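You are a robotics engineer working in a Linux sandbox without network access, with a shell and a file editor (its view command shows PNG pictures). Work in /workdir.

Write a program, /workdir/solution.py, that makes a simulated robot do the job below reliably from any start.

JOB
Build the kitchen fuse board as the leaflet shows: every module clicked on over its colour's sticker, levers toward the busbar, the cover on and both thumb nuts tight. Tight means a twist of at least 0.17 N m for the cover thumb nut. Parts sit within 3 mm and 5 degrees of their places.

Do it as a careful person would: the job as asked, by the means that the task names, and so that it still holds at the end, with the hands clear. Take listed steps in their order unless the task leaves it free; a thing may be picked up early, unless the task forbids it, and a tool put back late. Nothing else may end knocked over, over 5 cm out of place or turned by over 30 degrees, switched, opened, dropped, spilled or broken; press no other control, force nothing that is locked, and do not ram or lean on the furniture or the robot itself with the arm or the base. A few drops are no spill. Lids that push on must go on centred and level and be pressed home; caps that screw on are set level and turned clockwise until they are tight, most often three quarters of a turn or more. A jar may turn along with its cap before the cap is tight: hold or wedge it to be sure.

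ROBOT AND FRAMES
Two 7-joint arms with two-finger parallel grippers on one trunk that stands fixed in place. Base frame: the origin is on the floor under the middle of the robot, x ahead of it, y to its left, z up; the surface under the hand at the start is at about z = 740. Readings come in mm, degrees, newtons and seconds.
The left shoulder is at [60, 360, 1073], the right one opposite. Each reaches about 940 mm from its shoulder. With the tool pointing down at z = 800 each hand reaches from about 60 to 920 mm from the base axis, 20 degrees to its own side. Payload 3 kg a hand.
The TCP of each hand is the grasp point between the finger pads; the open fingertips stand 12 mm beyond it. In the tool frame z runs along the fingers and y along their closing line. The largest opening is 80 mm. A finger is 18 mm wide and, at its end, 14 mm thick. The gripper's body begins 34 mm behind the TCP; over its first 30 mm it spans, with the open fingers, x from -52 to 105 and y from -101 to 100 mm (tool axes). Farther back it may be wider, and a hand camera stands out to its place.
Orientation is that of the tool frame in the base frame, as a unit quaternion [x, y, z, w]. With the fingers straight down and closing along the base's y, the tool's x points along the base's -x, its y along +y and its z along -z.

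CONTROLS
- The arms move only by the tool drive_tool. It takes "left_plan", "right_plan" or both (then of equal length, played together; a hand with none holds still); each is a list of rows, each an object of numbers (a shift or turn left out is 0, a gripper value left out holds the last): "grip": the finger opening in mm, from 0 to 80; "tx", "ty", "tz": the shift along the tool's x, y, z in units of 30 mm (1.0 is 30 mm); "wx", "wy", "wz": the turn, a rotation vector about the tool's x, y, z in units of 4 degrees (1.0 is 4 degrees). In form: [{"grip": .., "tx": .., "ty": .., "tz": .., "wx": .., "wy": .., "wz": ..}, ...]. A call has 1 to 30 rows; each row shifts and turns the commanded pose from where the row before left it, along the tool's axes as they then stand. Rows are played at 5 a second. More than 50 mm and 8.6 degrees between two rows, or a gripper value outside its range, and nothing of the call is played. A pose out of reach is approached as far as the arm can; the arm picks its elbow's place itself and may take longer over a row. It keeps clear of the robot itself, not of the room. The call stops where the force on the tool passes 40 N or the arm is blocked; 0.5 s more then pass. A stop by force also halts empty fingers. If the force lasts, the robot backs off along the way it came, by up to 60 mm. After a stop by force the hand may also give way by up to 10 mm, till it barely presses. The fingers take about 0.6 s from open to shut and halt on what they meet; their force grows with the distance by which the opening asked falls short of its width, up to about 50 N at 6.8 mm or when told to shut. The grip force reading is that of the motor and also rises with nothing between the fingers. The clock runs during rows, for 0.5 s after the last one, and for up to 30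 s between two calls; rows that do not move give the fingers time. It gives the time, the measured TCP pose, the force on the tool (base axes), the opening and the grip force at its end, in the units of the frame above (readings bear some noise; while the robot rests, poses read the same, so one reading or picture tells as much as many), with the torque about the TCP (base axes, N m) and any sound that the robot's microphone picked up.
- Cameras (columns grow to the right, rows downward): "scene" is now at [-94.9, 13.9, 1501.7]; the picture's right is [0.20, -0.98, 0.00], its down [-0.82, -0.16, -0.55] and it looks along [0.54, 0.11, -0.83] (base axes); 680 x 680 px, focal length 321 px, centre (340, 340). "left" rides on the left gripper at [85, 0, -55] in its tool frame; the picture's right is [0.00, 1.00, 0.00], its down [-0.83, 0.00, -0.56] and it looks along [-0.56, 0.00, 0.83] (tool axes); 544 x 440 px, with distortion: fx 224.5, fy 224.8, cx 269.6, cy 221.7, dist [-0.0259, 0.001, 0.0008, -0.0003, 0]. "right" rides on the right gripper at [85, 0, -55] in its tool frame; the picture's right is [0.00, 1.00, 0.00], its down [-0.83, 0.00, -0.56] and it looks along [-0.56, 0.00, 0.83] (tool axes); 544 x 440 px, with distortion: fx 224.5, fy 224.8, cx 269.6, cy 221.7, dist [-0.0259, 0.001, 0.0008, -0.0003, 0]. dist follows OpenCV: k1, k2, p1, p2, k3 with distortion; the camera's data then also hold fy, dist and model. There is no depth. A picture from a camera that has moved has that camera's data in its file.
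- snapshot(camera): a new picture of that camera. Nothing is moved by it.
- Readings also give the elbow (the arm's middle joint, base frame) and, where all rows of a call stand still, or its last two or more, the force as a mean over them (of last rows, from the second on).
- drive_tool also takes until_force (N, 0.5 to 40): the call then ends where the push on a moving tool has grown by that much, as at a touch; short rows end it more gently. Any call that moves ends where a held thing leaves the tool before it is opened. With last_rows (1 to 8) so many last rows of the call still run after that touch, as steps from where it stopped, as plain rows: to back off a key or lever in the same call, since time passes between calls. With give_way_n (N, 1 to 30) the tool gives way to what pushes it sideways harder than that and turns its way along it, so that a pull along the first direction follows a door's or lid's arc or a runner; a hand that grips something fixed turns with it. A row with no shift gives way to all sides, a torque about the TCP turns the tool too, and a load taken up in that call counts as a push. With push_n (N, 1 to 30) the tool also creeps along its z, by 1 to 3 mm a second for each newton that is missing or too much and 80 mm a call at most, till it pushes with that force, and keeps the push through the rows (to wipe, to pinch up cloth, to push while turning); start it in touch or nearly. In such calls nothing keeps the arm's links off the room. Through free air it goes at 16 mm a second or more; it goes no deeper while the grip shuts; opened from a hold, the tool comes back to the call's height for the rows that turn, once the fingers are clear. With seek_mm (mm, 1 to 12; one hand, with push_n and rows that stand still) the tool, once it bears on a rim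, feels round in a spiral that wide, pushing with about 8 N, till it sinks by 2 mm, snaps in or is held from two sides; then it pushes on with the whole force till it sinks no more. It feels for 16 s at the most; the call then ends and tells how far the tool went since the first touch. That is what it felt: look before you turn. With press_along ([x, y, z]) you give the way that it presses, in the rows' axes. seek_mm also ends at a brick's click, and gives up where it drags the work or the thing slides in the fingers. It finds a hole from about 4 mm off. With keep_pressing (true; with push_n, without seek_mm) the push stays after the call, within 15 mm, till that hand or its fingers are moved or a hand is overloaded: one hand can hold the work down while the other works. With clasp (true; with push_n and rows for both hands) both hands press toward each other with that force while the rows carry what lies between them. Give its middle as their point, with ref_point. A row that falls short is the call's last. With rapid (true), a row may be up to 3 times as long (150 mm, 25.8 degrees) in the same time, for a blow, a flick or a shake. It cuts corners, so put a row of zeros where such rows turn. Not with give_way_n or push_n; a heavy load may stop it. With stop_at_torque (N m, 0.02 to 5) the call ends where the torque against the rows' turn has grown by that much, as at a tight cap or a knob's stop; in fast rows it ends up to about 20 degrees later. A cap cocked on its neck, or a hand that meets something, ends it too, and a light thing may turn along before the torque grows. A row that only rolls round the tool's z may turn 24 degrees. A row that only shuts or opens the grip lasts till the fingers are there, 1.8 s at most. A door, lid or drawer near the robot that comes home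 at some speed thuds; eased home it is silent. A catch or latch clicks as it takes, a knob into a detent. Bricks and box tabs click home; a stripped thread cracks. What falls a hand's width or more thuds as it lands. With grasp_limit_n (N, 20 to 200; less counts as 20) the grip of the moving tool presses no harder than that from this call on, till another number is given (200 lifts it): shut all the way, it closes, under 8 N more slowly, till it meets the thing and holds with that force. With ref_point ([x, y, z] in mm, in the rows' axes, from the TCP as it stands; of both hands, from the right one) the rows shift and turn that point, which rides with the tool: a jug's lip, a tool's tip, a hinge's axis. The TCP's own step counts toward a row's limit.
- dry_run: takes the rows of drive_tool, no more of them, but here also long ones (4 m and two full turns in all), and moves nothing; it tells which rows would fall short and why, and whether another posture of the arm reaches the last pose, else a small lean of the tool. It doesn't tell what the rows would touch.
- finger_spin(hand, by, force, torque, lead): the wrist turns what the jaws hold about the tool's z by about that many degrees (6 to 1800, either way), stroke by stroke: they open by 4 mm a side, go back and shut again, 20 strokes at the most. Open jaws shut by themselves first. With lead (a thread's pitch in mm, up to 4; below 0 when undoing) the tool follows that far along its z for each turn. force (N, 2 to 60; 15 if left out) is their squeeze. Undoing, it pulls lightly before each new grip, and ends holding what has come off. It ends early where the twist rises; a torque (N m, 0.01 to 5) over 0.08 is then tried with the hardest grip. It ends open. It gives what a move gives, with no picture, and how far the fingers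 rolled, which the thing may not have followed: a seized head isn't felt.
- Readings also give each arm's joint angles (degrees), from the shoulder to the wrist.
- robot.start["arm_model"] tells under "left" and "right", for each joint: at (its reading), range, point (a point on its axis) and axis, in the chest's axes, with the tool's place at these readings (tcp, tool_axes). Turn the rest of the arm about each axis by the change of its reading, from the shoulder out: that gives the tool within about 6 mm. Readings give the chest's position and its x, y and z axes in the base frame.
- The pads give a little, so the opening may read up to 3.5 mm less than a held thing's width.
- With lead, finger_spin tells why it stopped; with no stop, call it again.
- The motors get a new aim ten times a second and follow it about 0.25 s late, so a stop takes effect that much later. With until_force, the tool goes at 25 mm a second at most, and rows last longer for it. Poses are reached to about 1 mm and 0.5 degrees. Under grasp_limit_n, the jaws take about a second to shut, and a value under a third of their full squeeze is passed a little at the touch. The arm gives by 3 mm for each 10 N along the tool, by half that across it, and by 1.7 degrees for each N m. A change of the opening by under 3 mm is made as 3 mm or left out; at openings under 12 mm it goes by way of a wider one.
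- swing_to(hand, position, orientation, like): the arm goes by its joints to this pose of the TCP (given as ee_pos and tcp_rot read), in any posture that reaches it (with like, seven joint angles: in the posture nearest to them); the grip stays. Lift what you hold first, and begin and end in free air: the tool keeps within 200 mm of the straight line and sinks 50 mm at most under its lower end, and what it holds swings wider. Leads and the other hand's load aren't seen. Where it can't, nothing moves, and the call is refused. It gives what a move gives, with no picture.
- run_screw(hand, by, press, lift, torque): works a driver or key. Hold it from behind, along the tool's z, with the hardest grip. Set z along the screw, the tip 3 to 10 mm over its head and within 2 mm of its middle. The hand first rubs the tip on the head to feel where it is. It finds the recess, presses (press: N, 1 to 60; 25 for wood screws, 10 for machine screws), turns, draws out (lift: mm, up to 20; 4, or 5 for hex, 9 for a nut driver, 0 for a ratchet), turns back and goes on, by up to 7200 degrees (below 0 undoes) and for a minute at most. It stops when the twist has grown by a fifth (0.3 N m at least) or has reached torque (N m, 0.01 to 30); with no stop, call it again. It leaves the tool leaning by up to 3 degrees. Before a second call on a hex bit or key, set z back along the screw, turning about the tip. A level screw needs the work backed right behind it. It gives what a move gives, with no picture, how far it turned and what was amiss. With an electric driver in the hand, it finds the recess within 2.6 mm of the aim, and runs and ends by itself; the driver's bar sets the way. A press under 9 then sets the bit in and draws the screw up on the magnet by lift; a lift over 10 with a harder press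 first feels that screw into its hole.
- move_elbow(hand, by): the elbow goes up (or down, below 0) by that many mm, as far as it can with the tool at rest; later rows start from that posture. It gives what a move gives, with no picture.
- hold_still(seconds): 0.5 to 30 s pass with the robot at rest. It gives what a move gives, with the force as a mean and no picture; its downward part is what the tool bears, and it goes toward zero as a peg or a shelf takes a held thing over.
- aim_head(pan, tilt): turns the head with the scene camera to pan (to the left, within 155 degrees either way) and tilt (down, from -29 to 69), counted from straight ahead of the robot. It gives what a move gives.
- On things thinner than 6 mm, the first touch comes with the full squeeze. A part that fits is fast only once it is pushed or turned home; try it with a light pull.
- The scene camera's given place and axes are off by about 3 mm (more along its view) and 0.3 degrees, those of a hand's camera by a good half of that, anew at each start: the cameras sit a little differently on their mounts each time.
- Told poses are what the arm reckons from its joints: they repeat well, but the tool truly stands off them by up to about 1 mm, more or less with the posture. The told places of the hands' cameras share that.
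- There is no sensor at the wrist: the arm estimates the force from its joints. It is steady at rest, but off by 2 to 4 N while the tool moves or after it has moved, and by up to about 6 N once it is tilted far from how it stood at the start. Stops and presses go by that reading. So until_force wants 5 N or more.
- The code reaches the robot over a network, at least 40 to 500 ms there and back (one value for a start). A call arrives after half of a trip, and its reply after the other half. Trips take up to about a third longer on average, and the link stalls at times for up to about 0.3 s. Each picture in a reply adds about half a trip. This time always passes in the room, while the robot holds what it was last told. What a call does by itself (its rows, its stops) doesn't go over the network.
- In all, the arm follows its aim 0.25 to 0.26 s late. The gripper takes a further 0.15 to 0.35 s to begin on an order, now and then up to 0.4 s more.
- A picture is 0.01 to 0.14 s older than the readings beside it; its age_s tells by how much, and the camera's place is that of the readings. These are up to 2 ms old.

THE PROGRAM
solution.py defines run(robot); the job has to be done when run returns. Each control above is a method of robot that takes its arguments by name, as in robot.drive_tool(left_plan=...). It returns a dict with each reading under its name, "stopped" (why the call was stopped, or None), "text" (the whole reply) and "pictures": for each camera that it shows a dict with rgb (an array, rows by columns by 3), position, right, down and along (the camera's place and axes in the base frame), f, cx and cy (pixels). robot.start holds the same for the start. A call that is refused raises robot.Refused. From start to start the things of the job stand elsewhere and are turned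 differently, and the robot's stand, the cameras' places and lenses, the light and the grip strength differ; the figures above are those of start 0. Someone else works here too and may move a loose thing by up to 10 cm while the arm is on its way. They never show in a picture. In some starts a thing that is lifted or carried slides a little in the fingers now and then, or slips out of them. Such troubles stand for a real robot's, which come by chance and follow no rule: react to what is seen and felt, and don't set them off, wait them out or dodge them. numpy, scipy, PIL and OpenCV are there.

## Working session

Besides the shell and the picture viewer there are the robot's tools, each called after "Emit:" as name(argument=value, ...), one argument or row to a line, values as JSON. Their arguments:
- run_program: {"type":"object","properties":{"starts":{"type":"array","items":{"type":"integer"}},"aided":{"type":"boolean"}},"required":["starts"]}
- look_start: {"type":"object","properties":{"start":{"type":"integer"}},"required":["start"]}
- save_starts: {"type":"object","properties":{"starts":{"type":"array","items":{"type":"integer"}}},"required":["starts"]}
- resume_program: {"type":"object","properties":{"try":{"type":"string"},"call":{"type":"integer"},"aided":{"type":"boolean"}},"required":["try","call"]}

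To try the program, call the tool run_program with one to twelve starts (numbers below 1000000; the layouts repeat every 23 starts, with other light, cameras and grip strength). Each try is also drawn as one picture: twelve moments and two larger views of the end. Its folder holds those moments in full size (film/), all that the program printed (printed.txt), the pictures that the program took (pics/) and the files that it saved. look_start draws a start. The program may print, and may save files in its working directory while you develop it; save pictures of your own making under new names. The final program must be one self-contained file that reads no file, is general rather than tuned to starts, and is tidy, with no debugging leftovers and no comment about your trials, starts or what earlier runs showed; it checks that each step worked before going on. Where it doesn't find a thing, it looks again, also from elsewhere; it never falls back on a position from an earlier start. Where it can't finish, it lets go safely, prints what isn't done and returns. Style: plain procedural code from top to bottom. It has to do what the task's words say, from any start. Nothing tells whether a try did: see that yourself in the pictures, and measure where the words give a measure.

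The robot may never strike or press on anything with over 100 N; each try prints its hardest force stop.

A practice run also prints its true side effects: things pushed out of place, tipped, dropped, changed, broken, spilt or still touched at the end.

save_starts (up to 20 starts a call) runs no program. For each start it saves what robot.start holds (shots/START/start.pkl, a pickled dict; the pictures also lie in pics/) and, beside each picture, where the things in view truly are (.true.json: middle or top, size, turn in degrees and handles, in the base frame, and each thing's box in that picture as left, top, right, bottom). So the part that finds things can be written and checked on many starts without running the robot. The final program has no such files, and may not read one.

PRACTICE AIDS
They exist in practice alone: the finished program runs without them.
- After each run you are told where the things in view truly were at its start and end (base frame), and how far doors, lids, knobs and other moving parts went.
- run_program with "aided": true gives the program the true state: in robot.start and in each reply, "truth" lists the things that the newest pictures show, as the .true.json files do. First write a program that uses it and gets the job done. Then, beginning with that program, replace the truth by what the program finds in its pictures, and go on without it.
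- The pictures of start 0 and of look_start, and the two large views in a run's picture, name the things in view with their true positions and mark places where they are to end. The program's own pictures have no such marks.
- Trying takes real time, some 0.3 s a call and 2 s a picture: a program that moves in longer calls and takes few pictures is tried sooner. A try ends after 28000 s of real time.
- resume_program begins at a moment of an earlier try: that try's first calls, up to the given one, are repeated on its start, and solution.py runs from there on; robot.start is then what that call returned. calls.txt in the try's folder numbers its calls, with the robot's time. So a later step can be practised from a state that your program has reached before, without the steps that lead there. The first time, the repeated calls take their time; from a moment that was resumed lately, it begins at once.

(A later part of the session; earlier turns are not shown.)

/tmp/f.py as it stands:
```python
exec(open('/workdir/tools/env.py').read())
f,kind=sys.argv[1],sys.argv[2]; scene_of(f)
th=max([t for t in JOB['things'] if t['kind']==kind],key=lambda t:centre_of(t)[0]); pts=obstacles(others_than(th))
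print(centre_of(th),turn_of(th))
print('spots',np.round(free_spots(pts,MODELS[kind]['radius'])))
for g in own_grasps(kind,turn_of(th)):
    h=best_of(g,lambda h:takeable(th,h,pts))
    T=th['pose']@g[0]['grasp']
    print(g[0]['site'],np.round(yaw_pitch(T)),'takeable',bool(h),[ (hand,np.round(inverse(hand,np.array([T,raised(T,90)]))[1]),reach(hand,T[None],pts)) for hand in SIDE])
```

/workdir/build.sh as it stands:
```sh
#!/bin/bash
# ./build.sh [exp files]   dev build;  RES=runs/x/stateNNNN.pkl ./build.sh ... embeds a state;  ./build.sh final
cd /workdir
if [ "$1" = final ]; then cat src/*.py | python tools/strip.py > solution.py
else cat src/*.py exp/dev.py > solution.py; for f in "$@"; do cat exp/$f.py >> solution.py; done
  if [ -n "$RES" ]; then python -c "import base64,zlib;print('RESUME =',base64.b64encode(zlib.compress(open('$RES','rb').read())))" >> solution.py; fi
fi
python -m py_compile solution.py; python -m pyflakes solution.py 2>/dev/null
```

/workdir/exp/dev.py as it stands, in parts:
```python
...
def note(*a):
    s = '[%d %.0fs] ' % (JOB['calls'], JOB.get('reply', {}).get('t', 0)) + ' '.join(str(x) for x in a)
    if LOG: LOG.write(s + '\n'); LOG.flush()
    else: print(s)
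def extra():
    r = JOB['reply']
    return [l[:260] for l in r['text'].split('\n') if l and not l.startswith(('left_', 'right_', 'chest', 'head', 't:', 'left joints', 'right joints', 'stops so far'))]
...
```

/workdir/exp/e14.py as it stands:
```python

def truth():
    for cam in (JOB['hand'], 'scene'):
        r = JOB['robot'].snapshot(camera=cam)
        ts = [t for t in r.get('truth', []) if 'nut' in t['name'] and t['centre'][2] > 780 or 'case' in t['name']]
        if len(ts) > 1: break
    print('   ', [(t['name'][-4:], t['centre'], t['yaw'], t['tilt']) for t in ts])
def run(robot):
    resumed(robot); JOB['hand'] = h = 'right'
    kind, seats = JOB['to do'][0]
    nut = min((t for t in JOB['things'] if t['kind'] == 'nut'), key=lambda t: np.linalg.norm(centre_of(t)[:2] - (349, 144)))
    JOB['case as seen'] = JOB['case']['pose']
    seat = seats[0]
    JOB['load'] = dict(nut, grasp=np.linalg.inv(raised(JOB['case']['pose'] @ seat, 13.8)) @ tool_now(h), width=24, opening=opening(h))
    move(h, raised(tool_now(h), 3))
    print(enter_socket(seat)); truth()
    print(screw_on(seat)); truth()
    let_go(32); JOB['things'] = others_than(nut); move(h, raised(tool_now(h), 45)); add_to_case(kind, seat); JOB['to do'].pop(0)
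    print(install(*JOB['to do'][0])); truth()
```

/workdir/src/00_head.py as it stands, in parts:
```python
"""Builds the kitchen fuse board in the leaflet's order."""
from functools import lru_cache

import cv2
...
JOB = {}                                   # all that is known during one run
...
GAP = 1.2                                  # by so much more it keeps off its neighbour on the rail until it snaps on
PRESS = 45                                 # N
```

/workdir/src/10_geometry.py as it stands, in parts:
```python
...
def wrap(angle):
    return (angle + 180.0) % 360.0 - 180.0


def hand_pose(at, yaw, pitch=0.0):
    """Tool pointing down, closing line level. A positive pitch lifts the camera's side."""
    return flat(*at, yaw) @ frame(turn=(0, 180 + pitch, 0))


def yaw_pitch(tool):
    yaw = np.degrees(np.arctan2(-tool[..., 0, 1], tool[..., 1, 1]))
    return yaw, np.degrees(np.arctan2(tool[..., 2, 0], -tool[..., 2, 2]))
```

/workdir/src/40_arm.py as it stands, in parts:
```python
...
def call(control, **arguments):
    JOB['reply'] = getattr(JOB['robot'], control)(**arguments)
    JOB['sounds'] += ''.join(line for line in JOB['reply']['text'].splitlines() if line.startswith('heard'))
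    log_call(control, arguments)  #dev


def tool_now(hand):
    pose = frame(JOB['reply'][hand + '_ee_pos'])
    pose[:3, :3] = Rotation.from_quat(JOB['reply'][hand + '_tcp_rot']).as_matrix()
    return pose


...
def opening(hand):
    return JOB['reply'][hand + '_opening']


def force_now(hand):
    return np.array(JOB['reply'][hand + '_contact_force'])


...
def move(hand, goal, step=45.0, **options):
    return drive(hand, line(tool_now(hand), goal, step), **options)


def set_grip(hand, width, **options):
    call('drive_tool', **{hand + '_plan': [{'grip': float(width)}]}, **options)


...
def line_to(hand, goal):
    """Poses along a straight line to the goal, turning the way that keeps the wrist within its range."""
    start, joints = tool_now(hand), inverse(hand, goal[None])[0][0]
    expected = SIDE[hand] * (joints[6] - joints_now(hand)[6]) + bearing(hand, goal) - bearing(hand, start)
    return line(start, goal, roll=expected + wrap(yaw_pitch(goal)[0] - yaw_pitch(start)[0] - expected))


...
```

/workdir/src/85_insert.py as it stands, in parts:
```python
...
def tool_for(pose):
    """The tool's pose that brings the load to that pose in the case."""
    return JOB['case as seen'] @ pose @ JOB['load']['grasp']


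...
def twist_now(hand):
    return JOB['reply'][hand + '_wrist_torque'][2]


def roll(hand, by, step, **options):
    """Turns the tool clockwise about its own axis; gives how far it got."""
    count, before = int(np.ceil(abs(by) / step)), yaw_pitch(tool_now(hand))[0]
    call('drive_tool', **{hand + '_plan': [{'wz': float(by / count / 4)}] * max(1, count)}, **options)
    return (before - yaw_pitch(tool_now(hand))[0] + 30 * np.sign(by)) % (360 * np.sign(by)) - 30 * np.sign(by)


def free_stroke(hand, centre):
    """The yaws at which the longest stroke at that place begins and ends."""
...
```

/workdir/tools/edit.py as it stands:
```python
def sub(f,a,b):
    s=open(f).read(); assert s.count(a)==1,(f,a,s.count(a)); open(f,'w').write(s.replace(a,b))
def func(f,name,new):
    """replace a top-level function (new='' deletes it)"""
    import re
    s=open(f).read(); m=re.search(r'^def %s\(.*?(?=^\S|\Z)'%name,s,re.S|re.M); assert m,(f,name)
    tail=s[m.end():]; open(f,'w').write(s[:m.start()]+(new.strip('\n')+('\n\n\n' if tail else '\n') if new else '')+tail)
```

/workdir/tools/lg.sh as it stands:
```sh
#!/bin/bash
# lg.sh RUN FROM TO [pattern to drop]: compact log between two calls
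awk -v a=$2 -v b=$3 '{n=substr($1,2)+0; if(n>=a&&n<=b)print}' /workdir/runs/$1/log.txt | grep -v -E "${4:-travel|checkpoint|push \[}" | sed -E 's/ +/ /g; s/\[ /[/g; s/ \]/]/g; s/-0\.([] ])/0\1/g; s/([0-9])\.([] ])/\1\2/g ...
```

```bash
cd /workdir && W=250 tools/lg.sh 022_start40 0 3000 "travel|checkpoint|push \[|fit "; cut -c1-140 runs/022_start40/trace.txt | sed -n '1,22p'
```

```text
[998] ## lowered off [-0.1 0 13.6] turn [0.3 -0.4 0] F [-1.5 2.4 0.3] op 25.2
[999] ! {'push_n': 9, 'seek_mm': 3} ['the right tool went since the first touch: [-0.7, -1.1, -6.4]', 'it sank and bears again, or is held from two sides']
[999] ## sought off [-1.3 0.3 7.1] turn [0.2 -0.3 0] F [-1 0.1 0.6] op 25.2
[999] stroke 202.6719941386666 -37.328005861333395
[1004] turned 240.43913091772117 twist -0.23 from -0.07 None
[1009] ! {'push_n': 5} ['the torque grew by the amount asked']
[1009] turned 257.3098391967317 twist -0.18 from -0.3 the torque grew by the amount asked; the commanded pose is now the measured one
[1010] more 261.43587797871675 twist -0.25
[1011] more 265.10256516047946 twist -0.18
[1012] more 269.57777458867423 twist -0.29
[1014] === nut [322.2 66.9 748.6] right site 0 [0 0 14.5] y180 p0 > y-41 p0 slack 14 worth 17 SEAT
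[1027] gripped 25.2 of 24.0 off [0 0 0.4]
[1043] ## lowered off [0.9 0.4 7.5] turn [0 0.1 -0.3] F [0.7 1.8 1] op 25.2
[1043] stroke 210.70668722016808 -29.293312779831908
[1048] turned 240.2567505268762 twist -0.19 from -0.16 None
[1053] turned 480.3217030383127 twist -0.06 from -0.17 None
[1058] turned 720.6090989104621 twist -0.23 from -0.13 None
[1063] ! {'push_n': 5} ['the torque grew by the amount asked']
[1063] turned 886.7221113013595 twist -0.29 from -0.33 the torque grew by the amount asked; the commanded pose is now the measured one
[1064] more 890.637682238135 twist -0.17
[1065] more 894.6244081181085 twist 0.0
[1066] more 898.7196522288401 twist -0.02
[1069] seated [-0.2 -0.8 3.5] [-1.2 -0.1 0]
997 drive r [-102.    55.3   90.1] [63.8  0. ] F [-1.3  1.4 -1.2] T [  6. -33. -39.] op 25.2  
998 drive r [-102.3   55.6   86.1] [63.8  0.1] F [-1.5  2.4  0.3] T [-11. -23. -16.] op 25.2 STOP 
999 drive r [-103.5   55.9   79.6] [63.8  0.1] F [-1.   0.1  0.6] T [  2. -32. -18.] op 25.2 STOP 
1000 drive r [-103.5   55.9   79.6] [63.8  0.1] F [-1.3  0.5  0.4] T [  1. -31. -19.] op 32.3  
1001 drive r [-103.3   55.7   80. ] [-156.9    0.4] F [0.2 1.5 0.1] T [ 12. -22.  -5.] op 32.3  
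1002 drive r [-103.3   56.6   75.2] [-157.6   -0.2] F [0.2 0.5 2.3] T [ 7. -9. -4.] op 32.3  
1003 drive r [-103.4   56.5   75.3] [-157.6    0.2] F [1.1 0.1 2.3] T [ 17. -25.  -7.] op 25.2  
1004 drive r [-103.9   55.3   74.5] [-38.1  -0. ] F [-1.1  0.8  6.5] T [ 12. -40. -23.] op 25.2  
1005 drive r [-103.9   55.3   74.5] [-38.1  -0. ] F [-0.6  1.3  2.7] T [  8. -43. -24.] op 32.3  
1006 drive r [-104.    56.    72.7] [-156.9   -0.4] F [-0.4  0.5  1.2] T [ 25. -35. -17.] op 32.3  
1007 drive r [-103.7   55.8   75.5] [-157.   -0.] F [-0.9 -0.4  1. ] T [ 13. -38. -27.] op 32.3  
1008 drive r [-103.4   55.9   75.5] [-157.6   -0. ] F [-0.  -0.2  2.1] T [  6. -23. -30.] op 24.5  
1009 drive r [-103.4   55.9   75.5] [-174.5    0. ] F [ 1.3 -0.2  2.3] T [ 17.  -0. -18.] op 24.5 STOP 
1010 drive r [-103.4   55.9   75.5] [-178.6    0.1] F [2.2 1.4 0.5] T [ -4.   5. -25.] op 24.5  
1011 drive r [-103.4   55.9   75.5] [177.7   0.1] F [1.  0.6 1.6] T [  3.  -6. -18.] op 24.5  
1012 drive r [-103.3   55.9   75.4] [173.2   0.1] F [0.2 1.8 1.2] T [  2. -15. -29.] op 24.5  
1013 drive r [-103.4   55.9   75.5] [173.2   0.1] F [-0.1  1.7  1.3] T [  2. -16. -29.] op 32.3  
1014 drive r [-104.    56.5  119.8] [173.3  -0. ] F [ 1.3  1.5 -0.3] T [ 10.  -2. -29.] op 32.3  
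1015 drive r [-103.6   56.3  120.2] [173.3  -0.1] F [0.9 2.3 0.4] T [  1.   2. -46.] op 38.4  
1016 swing r [-14.5 243.  105.1] [-180.    0.] F [-1.4  2.2  0. ] T [ -7. -43. -31.] op 38.4  
1017 drive r [-14.6 242.7 105. ] [-180.    0.] F [-1.4  2.1 -0.2] T [ -6. -43. -31.] op 38.4  
1019 drive r [-15.3 243.4  41.8] [-180.    0.] F [-0.4  2.   0.4] T [-14. -11. -23.] op 38.4  
```

```bash
cd /workdir && python - <<'EOF'
s=open('exp/e14.py').read()
s=s[:s.index("    print(screw_on")]+'''    centre = np.append(tool_now(h)[:2, 3], tool_for(seat)[2, 3] + 3)
    first, last = free_stroke(h, centre)
    def mean_twist(n=6):
        v = []
        for _ in range(n):
            call('drive_tool', right_plan=[{}]); v.append(twist_now(h))
        return np.round([np.mean(v), np.std(v)], 2).tolist()
    def back():
        set_grip(h, 32)
        path = line_to(h, hand_pose(centre, first))
        roll(h, -wrap(np.diff([yaw_pitch(pose)[0] for pose in path])).sum(), 20)
        move(h, hand_pose(centre, first)); set_grip(h, 0)
    turned = 0
    for k in range(12):
        back()
        if k in (2, 5): print('rest', mean_twist())
        turned += roll(h, first - last, 8, push_n=5, stop_at_torque=0.45)
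        print(round(turned), twist_now(h), bool(JOB['reply']['stopped']))
        if JOB['reply']['stopped']:
            m = mean_twist(); print(m); truth()
            if m[0] > 0: break
    back(); print('rest', mean_twist()); a = 0
    for k in range(14):
        a += roll(h, 4, 2); JOB['sounds'] = JOB['sounds'][-40:]
        print(round(a), mean_twist(4), opening(h), force_now(h), JOB['sounds'])
        if k % 3 == 2: truth()
        if 'crack' in JOB['sounds']: break
    truth()
'''
open('exp/e15.py','w').write(s)
EOF
RES=runs/017_start40/state0996.pkl ./build.sh e15
```

```text
(no output)
```

Emit:
resume_program(
  try="017_start40",
  call=1026,
  aided=true,
)

```text
start 40: the program ran to its end; ended at 1616 s after 182 calls; force stops 0; side effects: board nut1 is still touched; picture: runs/023_start40/film.png
truly, at the start (base frame, mm): fuse board case middle [563.0, 99.0, 776.0], turned 94.0 degrees; cable entry grommet middle [229.0, -155.0, 751.0], turned 104.0 degrees; cable entry grommet middle [373.0, -9.0, 751.0], turned 81.0 degrees; cable entry grommet middle [424.0, -12.0, 751.0], turned 148.0 degrees; yellow busbar middle [433.0, 93.0, 753.0], turned -77.0 degrees; fuse board cover middle [566.0, -155.0, 754.0], turned 178.0 degrees; red isolator middle [321.0, -190.0, 758.0], turned -14.0 degrees; yellow safety trip middle [305.0, -48.0, 758.0], turned 9.0 degrees; black hob breaker middle [792.0, 29.0, 777.0], turned 167.0 degrees; purple oven breaker middle [895.0, -18.0, 777.0], turned -166.0 degrees; blue worktop breaker middle [411.0, -130.0, 777.0], turned -176.0 degrees; orange washer breaker middle [691.0, -10.0, 777.0], turned -161.0 degrees; pink fridge breaker middle [854.0, -24.0, 777.0], turned 180.0 degrees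; green lighting breaker middle [722.0, -110.0, 777.0], turned 177.0 degrees; blanking module middle [859.0, -126.0, 773.0], turned -93.0 degrees; rail end stop middle [734.0, 174.0, 759.0], turned 173.0 degrees
truly, at the end (base frame, mm): fuse board case middle [564.0, 98.0, 776.0], turned 94.0 degrees; cable entry grommet middle [489.0, 41.0, 758.0], turned 94.0 degrees; cable entry grommet middle [482.0, 145.0, 758.0], turned 94.0 degrees; cable entry grommet middle [485.0, 93.0, 758.0], turned -86.0 degrees; fuse board cover middle [564.0, 99.0, 784.0], turned 94.0 degrees; red isolator middle [570.0, 18.0, 783.0], turned 94.0 degrees; yellow safety trip middle [567.0, 53.0, 783.0], turned 94.0 degrees; black hob breaker middle [565.0, 80.0, 783.0], turned 94.0 degrees; purple oven breaker middle [564.0, 98.0, 783.0], turned 94.0 degrees; blue worktop breaker middle [563.0, 116.0, 783.0], turned 94.0 degrees; orange washer breaker middle [562.0, 134.0, 783.0], turned 94.0 degrees; pink fridge breaker middle [560.0, 152.0, 783.0], turned 94.0 degrees; green lighting breaker middle [559.0, 170.0, 783.0], turned 94.0 degrees; blanking module middle [558.0, 188.0, 779.0], turned -86.0 degrees; cover thumb nut middle [515.0, -9.0, 806.0], turned -16.0 degrees; cover thumb nut middle [322.0, 67.0, 748.0], turned -34.0 degrees
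True
    [('case', [564.0, 99.0, 776.0], 94.0, 0), (' nut', [515.0, -9.0, 812.0], 25.0, 0)]
240 -0.27 False
480 -0.16 False
rest [-0.18, 0.0]
720 -0.26 False
960 -0.07 False
1200 -0.08 False
rest [-0.12, 0.0]
1440 -0.18 False
1680 -0.25 False
1920 -0.22 False
2160 -0.21 False
2209 -0.28 True
[-0.11, 0.06]
    [('case', [564.0, 98.0, 776.0], 94.0, 0), (' nut', [515.0, -9.0, 806.0], -7.0, 0)]
2222 -0.51 True
[-0.22, 0.08]
    [('case', [564.0, 98.0, 776.0], 94.0, 0), (' nut', [516.0, -9.0, 806.0], -8.0, 0)]
2237 -0.43 True
[-0.07, 0.08]
    [('case', [564.0, 98.0, 776.0], 94.0, 0), (' nut', [516.0, -9.0, 806.0], -10.0, 0)]
rest [-0.13, 0.07]
4 [-0.24, 0.07] 24.8 [-0.1 -0.3  1.4] 
7 [-0.39, 0.12] 24.5 [-1.6  0.   0.4] 
11 [-0.26, 0.02] 24.1 [-1.7  0.2  0.2] 
    [('case', [564.0, 98.0, 776.0], 94.0, 0), (' nut', [516.0, -9.0, 806.0], -9.0, 0)]
14 [-0.14, 0.08] 24.1 [-0.7  2.9 -0.1] 
17 [0.04, 0.04] 24.1 [-0.4 -1.8  0.2] 
21 [-0.08, 0.05] 24.5 [-1.5 -2.5  3.1] 
    [('case', [564.0, 98.0, 776.0], 94.0, 0), (' nut', [515.0, -9.0, 806.0], -15.0, 0)]
24 [0.11, 0.07] 24.8 [-2.1 -0.4  1. ] 
27 [-0.08, 0.08] 24.8 [-2.2 -2.8  0.9] 
31 [-0.16, 0.1] 25.2 [-2.9 -1.6  2.1] 
    [('case', [564.0, 98.0, 776.0], 94.0, 0), (' nut', [515.0, -9.0, 806.0], -16.0, 0)]
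35 [-0.1, 0.08] 25.2 [-3.6 -0.7  2.9] 
38 [-0.18, 0.12] 25.2 [0.7 2.2 1.3] 
41 [-0.29, 0.08] 24.8 [-3.7 -2.4  1.9] 
    [('case', [564.0, 98.0, 776.0], 94.0, 0), (' nut', [515.0, -9.0, 806.0], -16.0, 0)]
45 [-0.2, 0.1] 24.1 [-3.2  0.1  1.4] 
48 [-0.08, 0.09] 24.1 [-7.2  0.8  2.7] 
    [('case', [564.0, 98.0, 776.0], 94.0, 0), (' nut', [515.0, -9.0, 806.0], -16.0, 0)]
```

```bash
cd /workdir && cat runs/023_start40/printed.txt | cut -c1-200
```

```text
True
    [('case', [564.0, 99.0, 776.0], 94.0, 0), (' nut', [515.0, -9.0, 812.0], 25.0, 0)]
240 -0.27 False
480 -0.16 False
rest [-0.18, 0.0]
720 -0.26 False
960 -0.07 False
1200 -0.08 False
rest [-0.12, 0.0]
1440 -0.18 False
1680 -0.25 False
1920 -0.22 False
2160 -0.21 False
2209 -0.28 True
[-0.11, 0.06]
    [('case', [564.0, 98.0, 776.0], 94.0, 0), (' nut', [515.0, -9.0, 806.0], -7.0, 0)]
2222 -0.51 True
[-0.22, 0.08]
    [('case', [564.0, 98.0, 776.0], 94.0, 0), (' nut', [516.0, -9.0, 806.0], -8.0, 0)]
2237 -0.43 True
[-0.07, 0.08]
    [('case', [564.0, 98.0, 776.0], 94.0, 0), (' nut', [516.0, -9.0, 806.0], -10.0, 0)]
rest [-0.13, 0.07]
4 [-0.24, 0.07] 24.8 [-0.1 -0.3  1.4] 
7 [-0.39, 0.12] 24.5 [-1.6  0.   0.4] 
11 [-0.26, 0.02] 24.1 [-1.7  0.2  0.2] 
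    [('case', [564.0, 98.0, 776.0], 94.0, 0), (' nut', [516.0, -9.0, 806.0], -9.0, 0)]
14 [-0.14, 0.08] 24.1 [-0.7  2.9 -0.1] 
17 [0.04, 0.04] 24.1 [-0.4 -1.8  0.2] 
21 [-0.08, 0.05] 24.5 [-1.5 -2.5  3.1] 
    [('case', [564.0, 98.0, 776.0], 94.0, 0), (' nut', [515.0, -9.0, 806.0], -15.0, 0)]
24 [0.11, 0.07] 24.8 [-2.1 -0.4  1. ] 
27 [-0.08, 0.08] 24.8 [-2.2 -2.8  0.9] 
31 [-0.16, 0.1] 25.2 [-2.9 -1.6  2.1] 
    [('case', [564.0, 98.0, 776.0], 94.0, 0), (' nut', [515.0, -9.0, 806.0], -16.0, 0)]
35 [-0.1, 0.08] 25.2 [-3.6 -0.7  2.9] 
38 [-0.18, 0.12] 25.2 [0.7 2.2 1.3] 
41 [-0.29, 0.08] 24.8 [-3.7 -2.4  1.9] 
    [('case', [564.0, 98.0, 776.0], 94.0, 0), (' nut', [515.0, -9.0, 806.0], -16.0, 0)]
45 [-0.2, 0.1] 24.1 [-3.2  0.1  1.4] 
48 [-0.08, 0.09] 24.1 [-7.2  0.8  2.7] 
    [('case', [564.0, 98.0, 776.0], 94.0, 0), (' nut', [515.0, -9.0, 806.0], -16.0, 0)]
```

```bash
cd /workdir && cat > /tmp/p.py <<'EOF'
exec(open('tools/edit.py').read())
func('src/85_insert.py', 'twist_now', '')
func('src/85_insert.py', 'screw_on', '''def wind_back(hand, goal):
    set_grip(hand, 32)
    roll(hand, -wrap(np.diff([yaw_pitch(pose)[0] for pose in line_to(hand, goal)])).sum(), 20)
    move(hand, goal)


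def screw_on(seat):
    """Turns the nut down, stroke by stroke; True once it has twice been felt to be tight."""
    hand = JOB['hand']
    centre = np.append(tool_now(hand)[:2, 3], tool_for(seat)[2, 3] + 3)
    first, last = free_stroke(hand, centre)
    note('stroke', first, last)  #dev
    for _ in range(int(1950 / max(first - last, 30))):
        wind_back(hand, hand_pose(centre, first))
        set_grip(hand, 0)
        roll(hand, first - last, 10, push_n=5, stop_at_torque=0.45)
    twists = []
    for _ in range(int(1500 / max(first - last, 30)) + 2):
        wind_back(hand, hand_pose(centre, first))
        call('finger_spin', hand=hand, by=float(max(first - last, 30)), force=25, torque=0.5, lead=1.0)
        note('spun', tool_now(hand)[:3, 3] - centre, yaw_pitch(tool_now(hand)))  #dev
        twists += [float(twist) for twist in re.findall(r'([\\d.]+) N m', str(JOB['reply']['stopped']))]
        if sum(twist > 1.5 * TIGHT for twist in twists) >= 2:
            return True
    return False
''')
func('src/85_insert.py', 'roll', '''def roll(hand, by, step, **options):
    """Turns the tool clockwise about its own axis."""
    count = int(abs(by) / step) + 1
    call('drive_tool', **{hand + '_plan': [{'wz': float(by / count / 4)}] * count}, **options)
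''')
sub('src/00_head.py', "from functools import lru_cache\n", "import re\nfrom functools import lru_cache\n")
sub('src/00_head.py', "PRESS = 45                                 # N\n", "PRESS = 45                                 # N\nTIGHT = 0.17                               # N m\n")
EOF
python /tmp/p.py && RES=runs/017_start40/state0996.pkl ./build.sh e14
```

```text
(no output)
```

Emit:
resume_program(
  try="017_start40",
  call=1026,
  aided=true,
)

```text
start 40: the program ran to its end; ended at 1905 s after 183 calls; force stops 0; side effects: none; picture: runs/024_start40/film.png
truly, at the start (base frame, mm): fuse board case middle [563.0, 99.0, 776.0], turned 94.0 degrees; cable entry grommet middle [229.0, -155.0, 751.0], turned 104.0 degrees; cable entry grommet middle [373.0, -9.0, 751.0], turned 81.0 degrees; cable entry grommet middle [424.0, -12.0, 751.0], turned 148.0 degrees; yellow busbar middle [433.0, 93.0, 753.0], turned -77.0 degrees; fuse board cover middle [566.0, -155.0, 754.0], turned 178.0 degrees; red isolator middle [321.0, -190.0, 758.0], turned -14.0 degrees; yellow safety trip middle [305.0, -48.0, 758.0], turned 9.0 degrees; black hob breaker middle [792.0, 29.0, 777.0], turned 167.0 degrees; purple oven breaker middle [895.0, -18.0, 777.0], turned -166.0 degrees; blue worktop breaker middle [411.0, -130.0, 777.0], turned -176.0 degrees; orange washer breaker middle [691.0, -10.0, 777.0], turned -161.0 degrees; pink fridge breaker middle [854.0, -24.0, 777.0], turned 180.0 degrees; green lighting breaker middle [722.0, -110.0, 777.0], turned 177.0 degrees; blanking module middle [859.0, -126.0, 773.0], turned -93.0 degrees; rail end stop middle [734.0, 174.0, 759.0], turned 173.0 degrees
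truly, at the end (base frame, mm): fuse board case middle [563.0, 98.0, 776.0], turned 94.0 degrees; cable entry grommet middle [488.0, 41.0, 758.0], turned 94.0 degrees; cable entry grommet middle [481.0, 145.0, 758.0], turned 94.0 degrees; cable entry grommet middle [485.0, 92.0, 758.0], turned -86.0 degrees; fuse board cover middle [563.0, 98.0, 784.0], turned 94.0 degrees; red isolator middle [569.0, 17.0, 783.0], turned 94.0 degrees; yellow safety trip middle [566.0, 53.0, 783.0], turned 93.0 degrees; black hob breaker middle [565.0, 80.0, 783.0], turned 93.0 degrees; purple oven breaker middle [563.0, 98.0, 783.0], turned 93.0 degrees; blue worktop breaker middle [562.0, 116.0, 783.0], turned 93.0 degrees; orange washer breaker middle [561.0, 134.0, 783.0], turned 93.0 degrees; pink fridge breaker middle [560.0, 152.0, 783.0], turned 94.0 degrees; green lighting breaker middle [559.0, 169.0, 783.0], turned 94.0 degrees; blanking module middle [558.0, 187.0, 779.0], turned -86.0 degrees; cover thumb nut middle [514.0, -10.0, 806.0], turned -6.0 degrees; cover thumb nut middle [612.0, 205.0, 806.0], turned 71.0 degrees
True
    [('case', [564.0, 99.0, 776.0], 94.0, 0), (' nut', [515.0, -9.0, 812.0], 25.0, 0)]
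False
    [('case', [564.0, 98.0, 776.0], 94.0, 0), (' nut', [515.0, -10.0, 806.0], -6.0, 0)]
True
    [('case', [563.0, 98.0, 776.0], 94.0, 0), (' nut', [514.0, -10.0, 806.0], -6.0, 0), (' nut', [612.0, 205.0, 806.0], 71.0, 0)]
```

```bash
cd /workdir && W=230 tools/lg.sh 024_start40 0 3000 "travel|checkpoint|push \[|fit "; tail -4 runs/024_start40/calls.txt
```

```text
[998] ## lowered off [-0.1 0 13.6] turn [0.3 -0.4 0] F [-1.8 1.2 0.8] op 25.2
[999] ! {'push_n': 9, 'seek_mm': 3} ['the right tool went since the first touch: [-0.3, -1.2, -6.4]', 'it sank and bears again, or is held from two sides']
[999] ## sought off [-1.4 0 7.1] turn [0.1 -0.4 0] F [0.2 1.8 1] op 25.2
[999] stroke 202.64581575018116 -37.35418424981886
[1043] ! finger_spin ['fingers rolled: 240.0', 'strokes: 2']
[1043] spun [0.4 -0.1 -0.7] (np.float64(-37.30450324479508), np.float64(0.0))
[1047] ! finger_spin ['fingers rolled: 240.0', 'strokes: 2']
[1047] spun [1.1 -0.5 -0.5] (np.float64(-37.70376229281123), np.float64(0.1455265392912499))
[1051] ! finger_spin ['fingers rolled: 240.0', 'strokes: 2']
[1051] spun [-0.9 0.8 -0.6] (np.float64(-37.44959675424127), np.float64(-0.21706880299924644))
[1055] ! finger_spin ['fingers rolled: 240.0', 'strokes: 2']
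[1055] spun [-0.5 -0.1 -0.3] (np.float64(-37.703580829711626), np.float64(0.07144458782533473))
[1059] ! finger_spin ['fingers rolled: 240.0', 'strokes: 3']
[1059] spun [1.5 -0.1 -0.1] (np.float64(-36.83366888985029), np.float64(0.0))
[1063] ! finger_spin ['fingers rolled: 240.0', 'strokes: 2']
[1063] spun [0.2 -0.2 -0.4] (np.float64(-37.558200845113376), np.float64(-0.10846471212714104))
[1067] ! finger_spin ['fingers rolled: 240.0', 'strokes: 2']
[1067] spun [-0.6 0.1 -0.2] (np.float64(-37.92014077184365), np.float64(-0.14224660645959641))
[1071] ! finger_spin ['fingers rolled: 240.0', 'strokes: 2']
[1071] spun [0.7 0.4 -0.1] (np.float64(-37.34107564605292), np.float64(-0.07190589116014358))
[1073] === nut [322.2 66.9 748.6] right site 0 [0 0 14.5] y180 p0 > y-41 p0 slack 14 worth 17 SEAT
[1085] gripped 25.2 of 24.0 off [0.1 -0.1 -0.1]
[1101] ## lowered off [0.3 0.3 7.7] turn [0.2 0 0.3] F [0.3 1.4 1.2] op 25.2
[1101] stroke 210.63027427017136 -29.36972572982863
[1145] ! finger_spin ['fingers rolled: 240.0', 'strokes: 2']
[1145] spun [0 0 -0.3] (np.float64(-29.545562526683028), np.float64(-0.2508119819570196))
[1149] ! finger_spin ['fingers rolled: 240.0', 'strokes: 2']
[1149] spun [1.2 0 0.9] (np.float64(-29.65618871637561), np.float64(-0.11074079733700043))
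[1153] ! finger_spin ['fingers rolled: 240.0', 'strokes: 3']
[1153] spun [-1.3 0.6 -0.6] (np.float64(-28.851143566884794), np.float64(0.36165862081368294))
[1157] ! finger_spin ['fingers rolled: 240.0', 'strokes: 2']
[1157] spun [-2.2 0 -0.6] (np.float64(-29.545560919904542), np.float64(0.05843524696306896))
[1161] ! finger_spin ['fingers rolled: 240.0', 'strokes: 2']
[1161] spun [0.3 -0.2 0.6] (np.float64(-29.796474029860025), np.float64(0.1402569815653971))
[1165] ! finger_spin ['fingers rolled: 240.0', 'strokes: 2']
[1165] spun [1.6 -0.6 0] (np.float64(-29.3236279822654), np.float64(0.2218199367732003))
[1169] ! finger_spin ['fingers rolled: 240.0', 'strokes: 2']
[1169] spun [0 0.7 0] (np.float64(-29.54533491895903), np.float64(-0.22159459475357465))
[1173] ! finger_spin ['fingers rolled: 240.0', 'strokes: 2']
[1173] spun [1.2 -0.1 0] (np.float64(-30.1284391499101), np.float64(-0.11061179659272982))
[1176] seated [1.2 0.1 2.2] [-0.9 0.8 0]
1206 1902.4 s drive_tool
1207 1903.3 s drive_tool
1208 1903.5 s snapshot
1209 1904.5 s snapshot
```

```bash
cd /workdir && python - <<'EOF'
s=open('exp/e14.py').read()
s=s[:s.index("    print(screw_on")]+'''    centre = np.append(tool_now(h)[:2, 3], tool_for(seat)[2, 3] + 3)
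    first, last = free_stroke(h, centre)
    for k in range(8):
        wind_back(h, hand_pose(centre, first)); set_grip(h, 0)
        roll(h, first - last, 15, push_n=5, stop_at_torque=0.45)
    def yaw():
        r = robot.snapshot(camera=h)
        ts = [t for t in r.get('truth', []) if 'nut' in t['name'] and t['centre'][2] > 780]
        if not ts: ts = [t for t in robot.snapshot(camera='scene').get('truth', []) if 'nut' in t['name'] and t['centre'][2] > 780]
        return [t['yaw'] for t in ts]
    for kw in [dict(by=240, force=15, torque=0.18)] * 2 + [dict(by=120, force=15, torque=0.22), dict(by=120, force=15, torque=0.27), dict(by=120, force=60, torque=0.3), dict(by=120, force=15), dict(by=120, force=60), dict(by=120, force=60, torque=0.6)]:
        wind_back(h, hand_pose(centre, first))
        call('finger_spin', hand=h, lead=1.0, **kw); print(kw, extra()[-3:], yaw())
    for by, step in ((60, 8), (40, 2), (90, 20)):
        wind_back(h, hand_pose(centre, first)); set_grip(h, 0)
        roll(h, by, step); print(by, step, JOB['reply']['right_grasp_force'], extra(), yaw())
    set_grip(h, 32)
'''
open('exp/e15.py','w').write(s)
EOF
RES=runs/017_start40/state0996.pkl ./build.sh e15
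```

```text
(no output)
```

Emit:
resume_program(
  try="017_start40",
  call=1026,
  aided=true,
)

```text
start 40: the program ran to its end; ended at 1634 s after 103 calls; force stops 0; side effects: none; picture: runs/025_start40/film.png
truly, at the start (base frame, mm): fuse board case middle [563.0, 99.0, 776.0], turned 94.0 degrees; cable entry grommet middle [229.0, -155.0, 751.0], turned 104.0 degrees; cable entry grommet middle [373.0, -9.0, 751.0], turned 81.0 degrees; cable entry grommet middle [424.0, -12.0, 751.0], turned 148.0 degrees; yellow busbar middle [433.0, 93.0, 753.0], turned -77.0 degrees; fuse board cover middle [566.0, -155.0, 754.0], turned 178.0 degrees; red isolator middle [321.0, -190.0, 758.0], turned -14.0 degrees; yellow safety trip middle [305.0, -48.0, 758.0], turned 9.0 degrees; black hob breaker middle [792.0, 29.0, 777.0], turned 167.0 degrees; purple oven breaker middle [895.0, -18.0, 777.0], turned -166.0 degrees; blue worktop breaker middle [411.0, -130.0, 777.0], turned -176.0 degrees; orange washer breaker middle [691.0, -10.0, 777.0], turned -161.0 degrees; pink fridge breaker middle [854.0, -24.0, 777.0], turned 180.0 degrees; green lighting breaker middle [722.0, -110.0, 777.0], turned 177.0 degrees; blanking module middle [859.0, -126.0, 773.0], turned -93.0 degrees; rail end stop middle [734.0, 174.0, 759.0], turned 173.0 degrees
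truly, at the end (base frame, mm): fuse board case middle [564.0, 98.0, 776.0], turned 94.0 degrees; cable entry grommet middle [489.0, 41.0, 758.0], turned 94.0 degrees; cable entry grommet middle [482.0, 145.0, 758.0], turned 94.0 degrees; cable entry grommet middle [485.0, 93.0, 758.0], turned -86.0 degrees; fuse board cover middle [564.0, 99.0, 784.0], turned 94.0 degrees; red isolator middle [569.0, 17.0, 783.0], turned 94.0 degrees; yellow safety trip middle [567.0, 53.0, 783.0], turned 94.0 degrees; black hob breaker middle [565.0, 80.0, 783.0], turned 94.0 degrees; purple oven breaker middle [564.0, 98.0, 783.0], turned 94.0 degrees; blue worktop breaker middle [563.0, 116.0, 783.0], turned 94.0 degrees; orange washer breaker middle [561.0, 134.0, 783.0], turned 94.0 degrees; pink fridge breaker middle [560.0, 152.0, 783.0], turned 94.0 degrees; green lighting breaker middle [559.0, 170.0, 783.0], turned 94.0 degrees; blanking module middle [558.0, 188.0, 779.0], turned -86.0 degrees; cover thumb nut middle [515.0, -9.0, 806.0], turned -15.0 degrees; cover thumb nut middle [322.0, 67.0, 748.0], turned -34.0 degrees
True
    [('case', [564.0, 99.0, 776.0], 94.0, 0), (' nut', [515.0, -9.0, 812.0], 25.0, 0)]
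{'by': 240, 'force': 15, 'torque': 0.18} ['fingers rolled: 240.0', 'strokes: 2'] [26.0]
{'by': 240, 'force': 15, 'torque': 0.18} ['fingers rolled: 21.0', 'strokes: 2', 'stopped: the twist at the wrist rose to the torque asked for'] [10.0]
{'by': 120, 'force': 15, 'torque': 0.22} ['fingers rolled: 30.0', 'strokes: 2', 'stopped: the twist at the wrist rose to the torque asked for'] [8.0]
{'by': 120, 'force': 15, 'torque': 0.27} ['fingers rolled: 120.0', 'strokes: 3'] [5.0]
{'by': 120, 'force': 60, 'torque': 0.3} ['fingers rolled: 0.0', 'strokes: 2', 'stopped: the twist at the wrist rose to the torque asked for'] [3.0]
{'by': 120, 'force': 15} ['fingers rolled: 21.0', 'strokes: 4', 'stopped: it turns too hard, or the strokes slip, at about 0.47 N m'] [-3.0]
{'by': 120, 'force': 60} ['fingers rolled: 10.0', 'strokes: 2', 'stopped: it turns too hard, or the strokes slip, at about 0.54 N m'] [-9.0]
{'by': 120, 'force': 60, 'torque': 0.6} ['fingers rolled: 120.0', 'strokes: 2'] [-13.0]
60 8 36.5 [] [-14.0]
40 2 37.3 [] [-15.0]
90 20 36.4 [] [-15.0]
```

```bash
cd /workdir && cat > /tmp/p.py <<'EOF'
exec(open('tools/edit.py').read())
sub('src/85_insert.py', "force=25, torque=0.5, lead=1.0)", "force=15, lead=1.0)")
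sub('src/85_insert.py', "twist > 1.5 * TIGHT", "twist > 1.3 * TIGHT")
sub('src/85_insert.py', "roll(hand, first - last, 10, push_n=5", "roll(hand, first - last, 15, push_n=5")
EOF
python /tmp/p.py
W=200 tools/lg.sh 017_start39 0 3000 "travel|checkpoint|push \[|fit " | tail -45
```

```text
[712] ## lowered 0.0 off [-0.1 -0.4 1.3] turn [0.2 -0.1 0.3] F [-0.5 1.8 -1.8] op 44.6
[719] ! ['heard: snap']
[720] ## pressed off [0.1 0.1 -0.3] turn [0.3 0.3 0.2] F [1.3 3.2 -0.3] op 44.6
[723] seated [1.6 0.5 -0.3] [0.4 -1.8 0.3]
[723] === orange module [744.8 57.6 777.2] left site 0 [4 0 64.5] y176 p0 > y179 p0 slack 14 worth 19 SEAT
[738] gripped 44.5 of 45.0 off [-0.1 -0.8 -0.3]
[752] ## lowered 0.0 off [0 -0.2 1.6] turn [-0.1 0.1 0] F [-0.9 0.6 -0.8] op 44.5
[757] ! ['heard: snap']
[758] ## pressed off [0.3 0.2 0.2] turn [0 0 0] F [-1.6 1.2 -3.8] op 44.5
[761] seated [0.4 0.3 0] [0.3 -0.6 0.1]
[761] === pink module [843.2 -103.6 777] right site 0 [6 0 64.5] y-172 p15 > y179 p15 slack 14 worth 18 SEAT
[776] gripped 44.6 of 45.0 off [0 -0.3 0]
[793] ## lowered 0.0 off [0 0.2 1.6] turn [0.3 0.1 0] F [0.4 0.7 -0.2] op 44.6
[798] ! ['heard: snap']
[799] ## pressed off [0.2 0 -0.7] turn [0.1 -0.1 -0.1] F [-0.8 -1.9 -2.1] op 44.6
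[802] seated [0.6 0.3 0] [0.2 -1 0]
[802] === green module [738.3 -68 777.4] right site 0 [4 0 64.5] y180 p0 > y179 p0 slack 14 worth 19 SEAT
[814] gripped 44.6 of 45.0 off [0 -0.4 -0.1]
[831] ## lowered 0.0 off [-0.7 -0.3 1.5] turn [0.2 0.2 -0.2] F [0.2 1.4 -0.6] op 44.7
[836] ! ['heard: snap']
[837] ## pressed off [0.3 -0.1 -0.5] turn [0 -0.1 -0.1] F [0.3 -0.4 1.2] op 44.6
[840] seated [1 0.2 -0.3] [0.1 -0.9 -0.1]
[840] === white module [719.3 278.4 749.2] left site 0 [-10 0 63] y3 p-30 > y-90 p60 slack 14 worth 24 to [452.5 270]
[855] gripped 44.2 of 45.0 off [0.5 0.1 0.4]
[862] set down at 0.6 over table 49.13244016269755 39.835604569121415
[864] === white module [453.1 270 773] right site 0 [4 0 64.5] y90 p0 > y179 p0 slack 14 worth 19 SEAT
[882] gripped 44.2 of 45.0 off [-0.6 0.7 0.5]
[896] ## lowered 0.0 off [1.2 -0.6 0.6] turn [0.2 0.2 -0.1] F [0.3 0.1 -0.1] op 44.2
[901] ! ['heard: snap']
[902] ## pressed off [1.2 -0.4 -0.2] turn [0.1 -0.2 -0.1] F [3 0.8 1.5] op 44.2
[905] seated [0.4 -0.5 -0.1] [-0.2 0.5 -0.3]
[905] === end stop [751.6 152 758.9] left site 0 [-8 0 33.5] y13 p-15 > y178 p-15 slack 14 worth 13 SEAT
[919] gripped 47.2 of 48.0 off [0.3 0.6 0.4]
[936] ## lowered 0.0 off [-0.5 0.2 1.4] turn [0.2 0 0.1] F [-1.7 0.2 -1.1] op 47.2
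[948] ! ['LIMIT at 41 N ']
[948] ## pressed off [-2.6 0 -1.2] turn [0.2 0.5 0.2] F [4.1 -0.1 4.7] op 47.2
[948] FAILED
[966] ## lowered 0.0 off [0.1 0.1 1.4] turn [-0.1 0.1 -0.1] F [-1.4 0.8 -0.7] op 47.2
[978] ! ['LIMIT at 42 N ']
[978] ## pressed off [-2.6 0 -1.3] turn [0.1 0.3 0.2] F [4.3 1.4 4.4] op 47.2
[978] FAILED
[993] ## lowered 0.0 off [-0.2 -0.6 1.1] turn [-0.3 0.1 0.2] F [-1.4 1.2 -1.8] op 47.2
[1005] ! ['LIMIT at 42 N ']
[1005] ## pressed off [-2.2 -0.2 -1.3] turn [-0.1 0.3 0.2] F [2.9 -1.7 3.4] op 47.2
[1005] FAILED
```

```bash
cd /workdir && W=200 tools/lg.sh 017_start44 0 3000 "travel|checkpoint|push \[|fit seen" | tail -32
```

```text
[224] ## pressed off [-0.6 0.4 1.5] turn [0 0.6 0.2] F [5.6 0.1 3.2] op 14.8
[227] fit case case shift [-0.2 0.6 -0.8] turn [0 -0.1 -0.1] sharp 0.43 n 1028 
[227] fit after busbar shift [-0.4 -0.1 0.7] turn [0.6 0.8 0] sharp 0.65 n 299 
[227] seated [0.6 0 0.7] [-0.6 -0.8 0]
[227] === neutral bar [400.2 72.9 748] right site 0 [-12.5 0 21] y90 p-35 > y180 p55 slack 14 worth 14 to [325 115]
[242] gripped 52.9 of 54.0 off [0.1 -0.1 -0.1]
[246] fit load neutral bar shift [-0.3 0 0] turn [-0.2 0.3 0] sharp 0.49 n 276 [0.49, 0.5, 0.48, 0.48]
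[250] set down at -1.6 over table 5.374596090243585 2.7468720447915302
[252] === neutral bar [324.4 114.8 756.4] right site 0 [0 0 23.5] y180 p0 > y90 p0 slack 14 worth 19 SEAT
[265] gripped 53.3 of 54.0 off [-0.2 -0.2 -0.1]
[269] fit load neutral bar shift [-0.2 0 -0.2] turn [0 0 0] sharp 0.52 n 238 [0.52, 0.52, 0.42, 0.51]
[269] fit case case shift [0.5 -0.3 0] turn [0.1 0 0.2] sharp 0.53 n 1151 
[276] fit load neutral bar shift [-0.1 0 0] turn [0.1 0 0] sharp 0.43 n 203 [0.43, 0.4, 0.43, 0.41]
[276] fit case case shift [0 -0.1 0.2] turn [0.3 0.1 0] sharp 0.41 n 656 
[281] ## lowered off [-0.5 -0.1 2.1] turn [-0.2 0.1 0] F [-0.3 -0.6 6.6] op 53.3
[283] ! ['heard: snap']
[284] ## pressed off [-0.3 -0.3 1] turn [-0.2 0.2 0] F [-2 -1.7 7.1] op 53.3
[287] fit case case shift [0 0 -0.3] turn [0.3 0.1 0.1] sharp 0.47 n 1170 
[287] fit after neutral bar shift [0.1 0.5 0.8] turn [2.2 0 0.2] sharp 0.46 n 245 
[287] seated [-1.1 0 0.8] [0 2.2 0.2]
[287] === earth bar [286.9 -133.4 747.5] left site 0 [-10.5 0 11] y166 p25 > y180 p25 slack 14 worth 25 to [531.1 195]
[302] gripped 53.3 of 54.0 off [-0.5 -0.1 0.4]
[306] fit load earth bar shift [-0.7 0 0.7] turn [0.1 0.1 0] sharp 0.42 n 231 [0.42, 0.35, 0.43, 0.32]
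[310] set down at -1.3 over table 1.6623175236295538 35.31296665617015
[312] === earth bar [547.3 194.5 746.9] left site 0 [-15 0 19] y0 p55 > y-150 p-35 slack 14 worth 18 to [547.5 195]
[324] gripped 52.9 of 54.0 off [-0.3 0.2 0.2]
[328] fit load earth bar shift [-1.3 -0.2 0.6] turn [0.2 0 0] sharp 0.58 n 126 [0.58, 0.57, 0.56, 0.6]
[331] set down at 0.1 over table 3.7353781796450676 4.957162158650931
[333] === earth bar [547.7 194.3 756.4] right site 0 [0 0 25.5] y-150 p37 > y-90 p37 slack 14 worth 13 SEAT
[348] gripped 53.3 of 54.0 off [-0.5 0 0.3]
[349] swing refused it found no way there; nothing moved
[350] ! ['right hand out of reach, approached as far as the arm can: row 17 (row 17: the arm is stretched; short by 3.0 mm and 3.0 degrees)']
```

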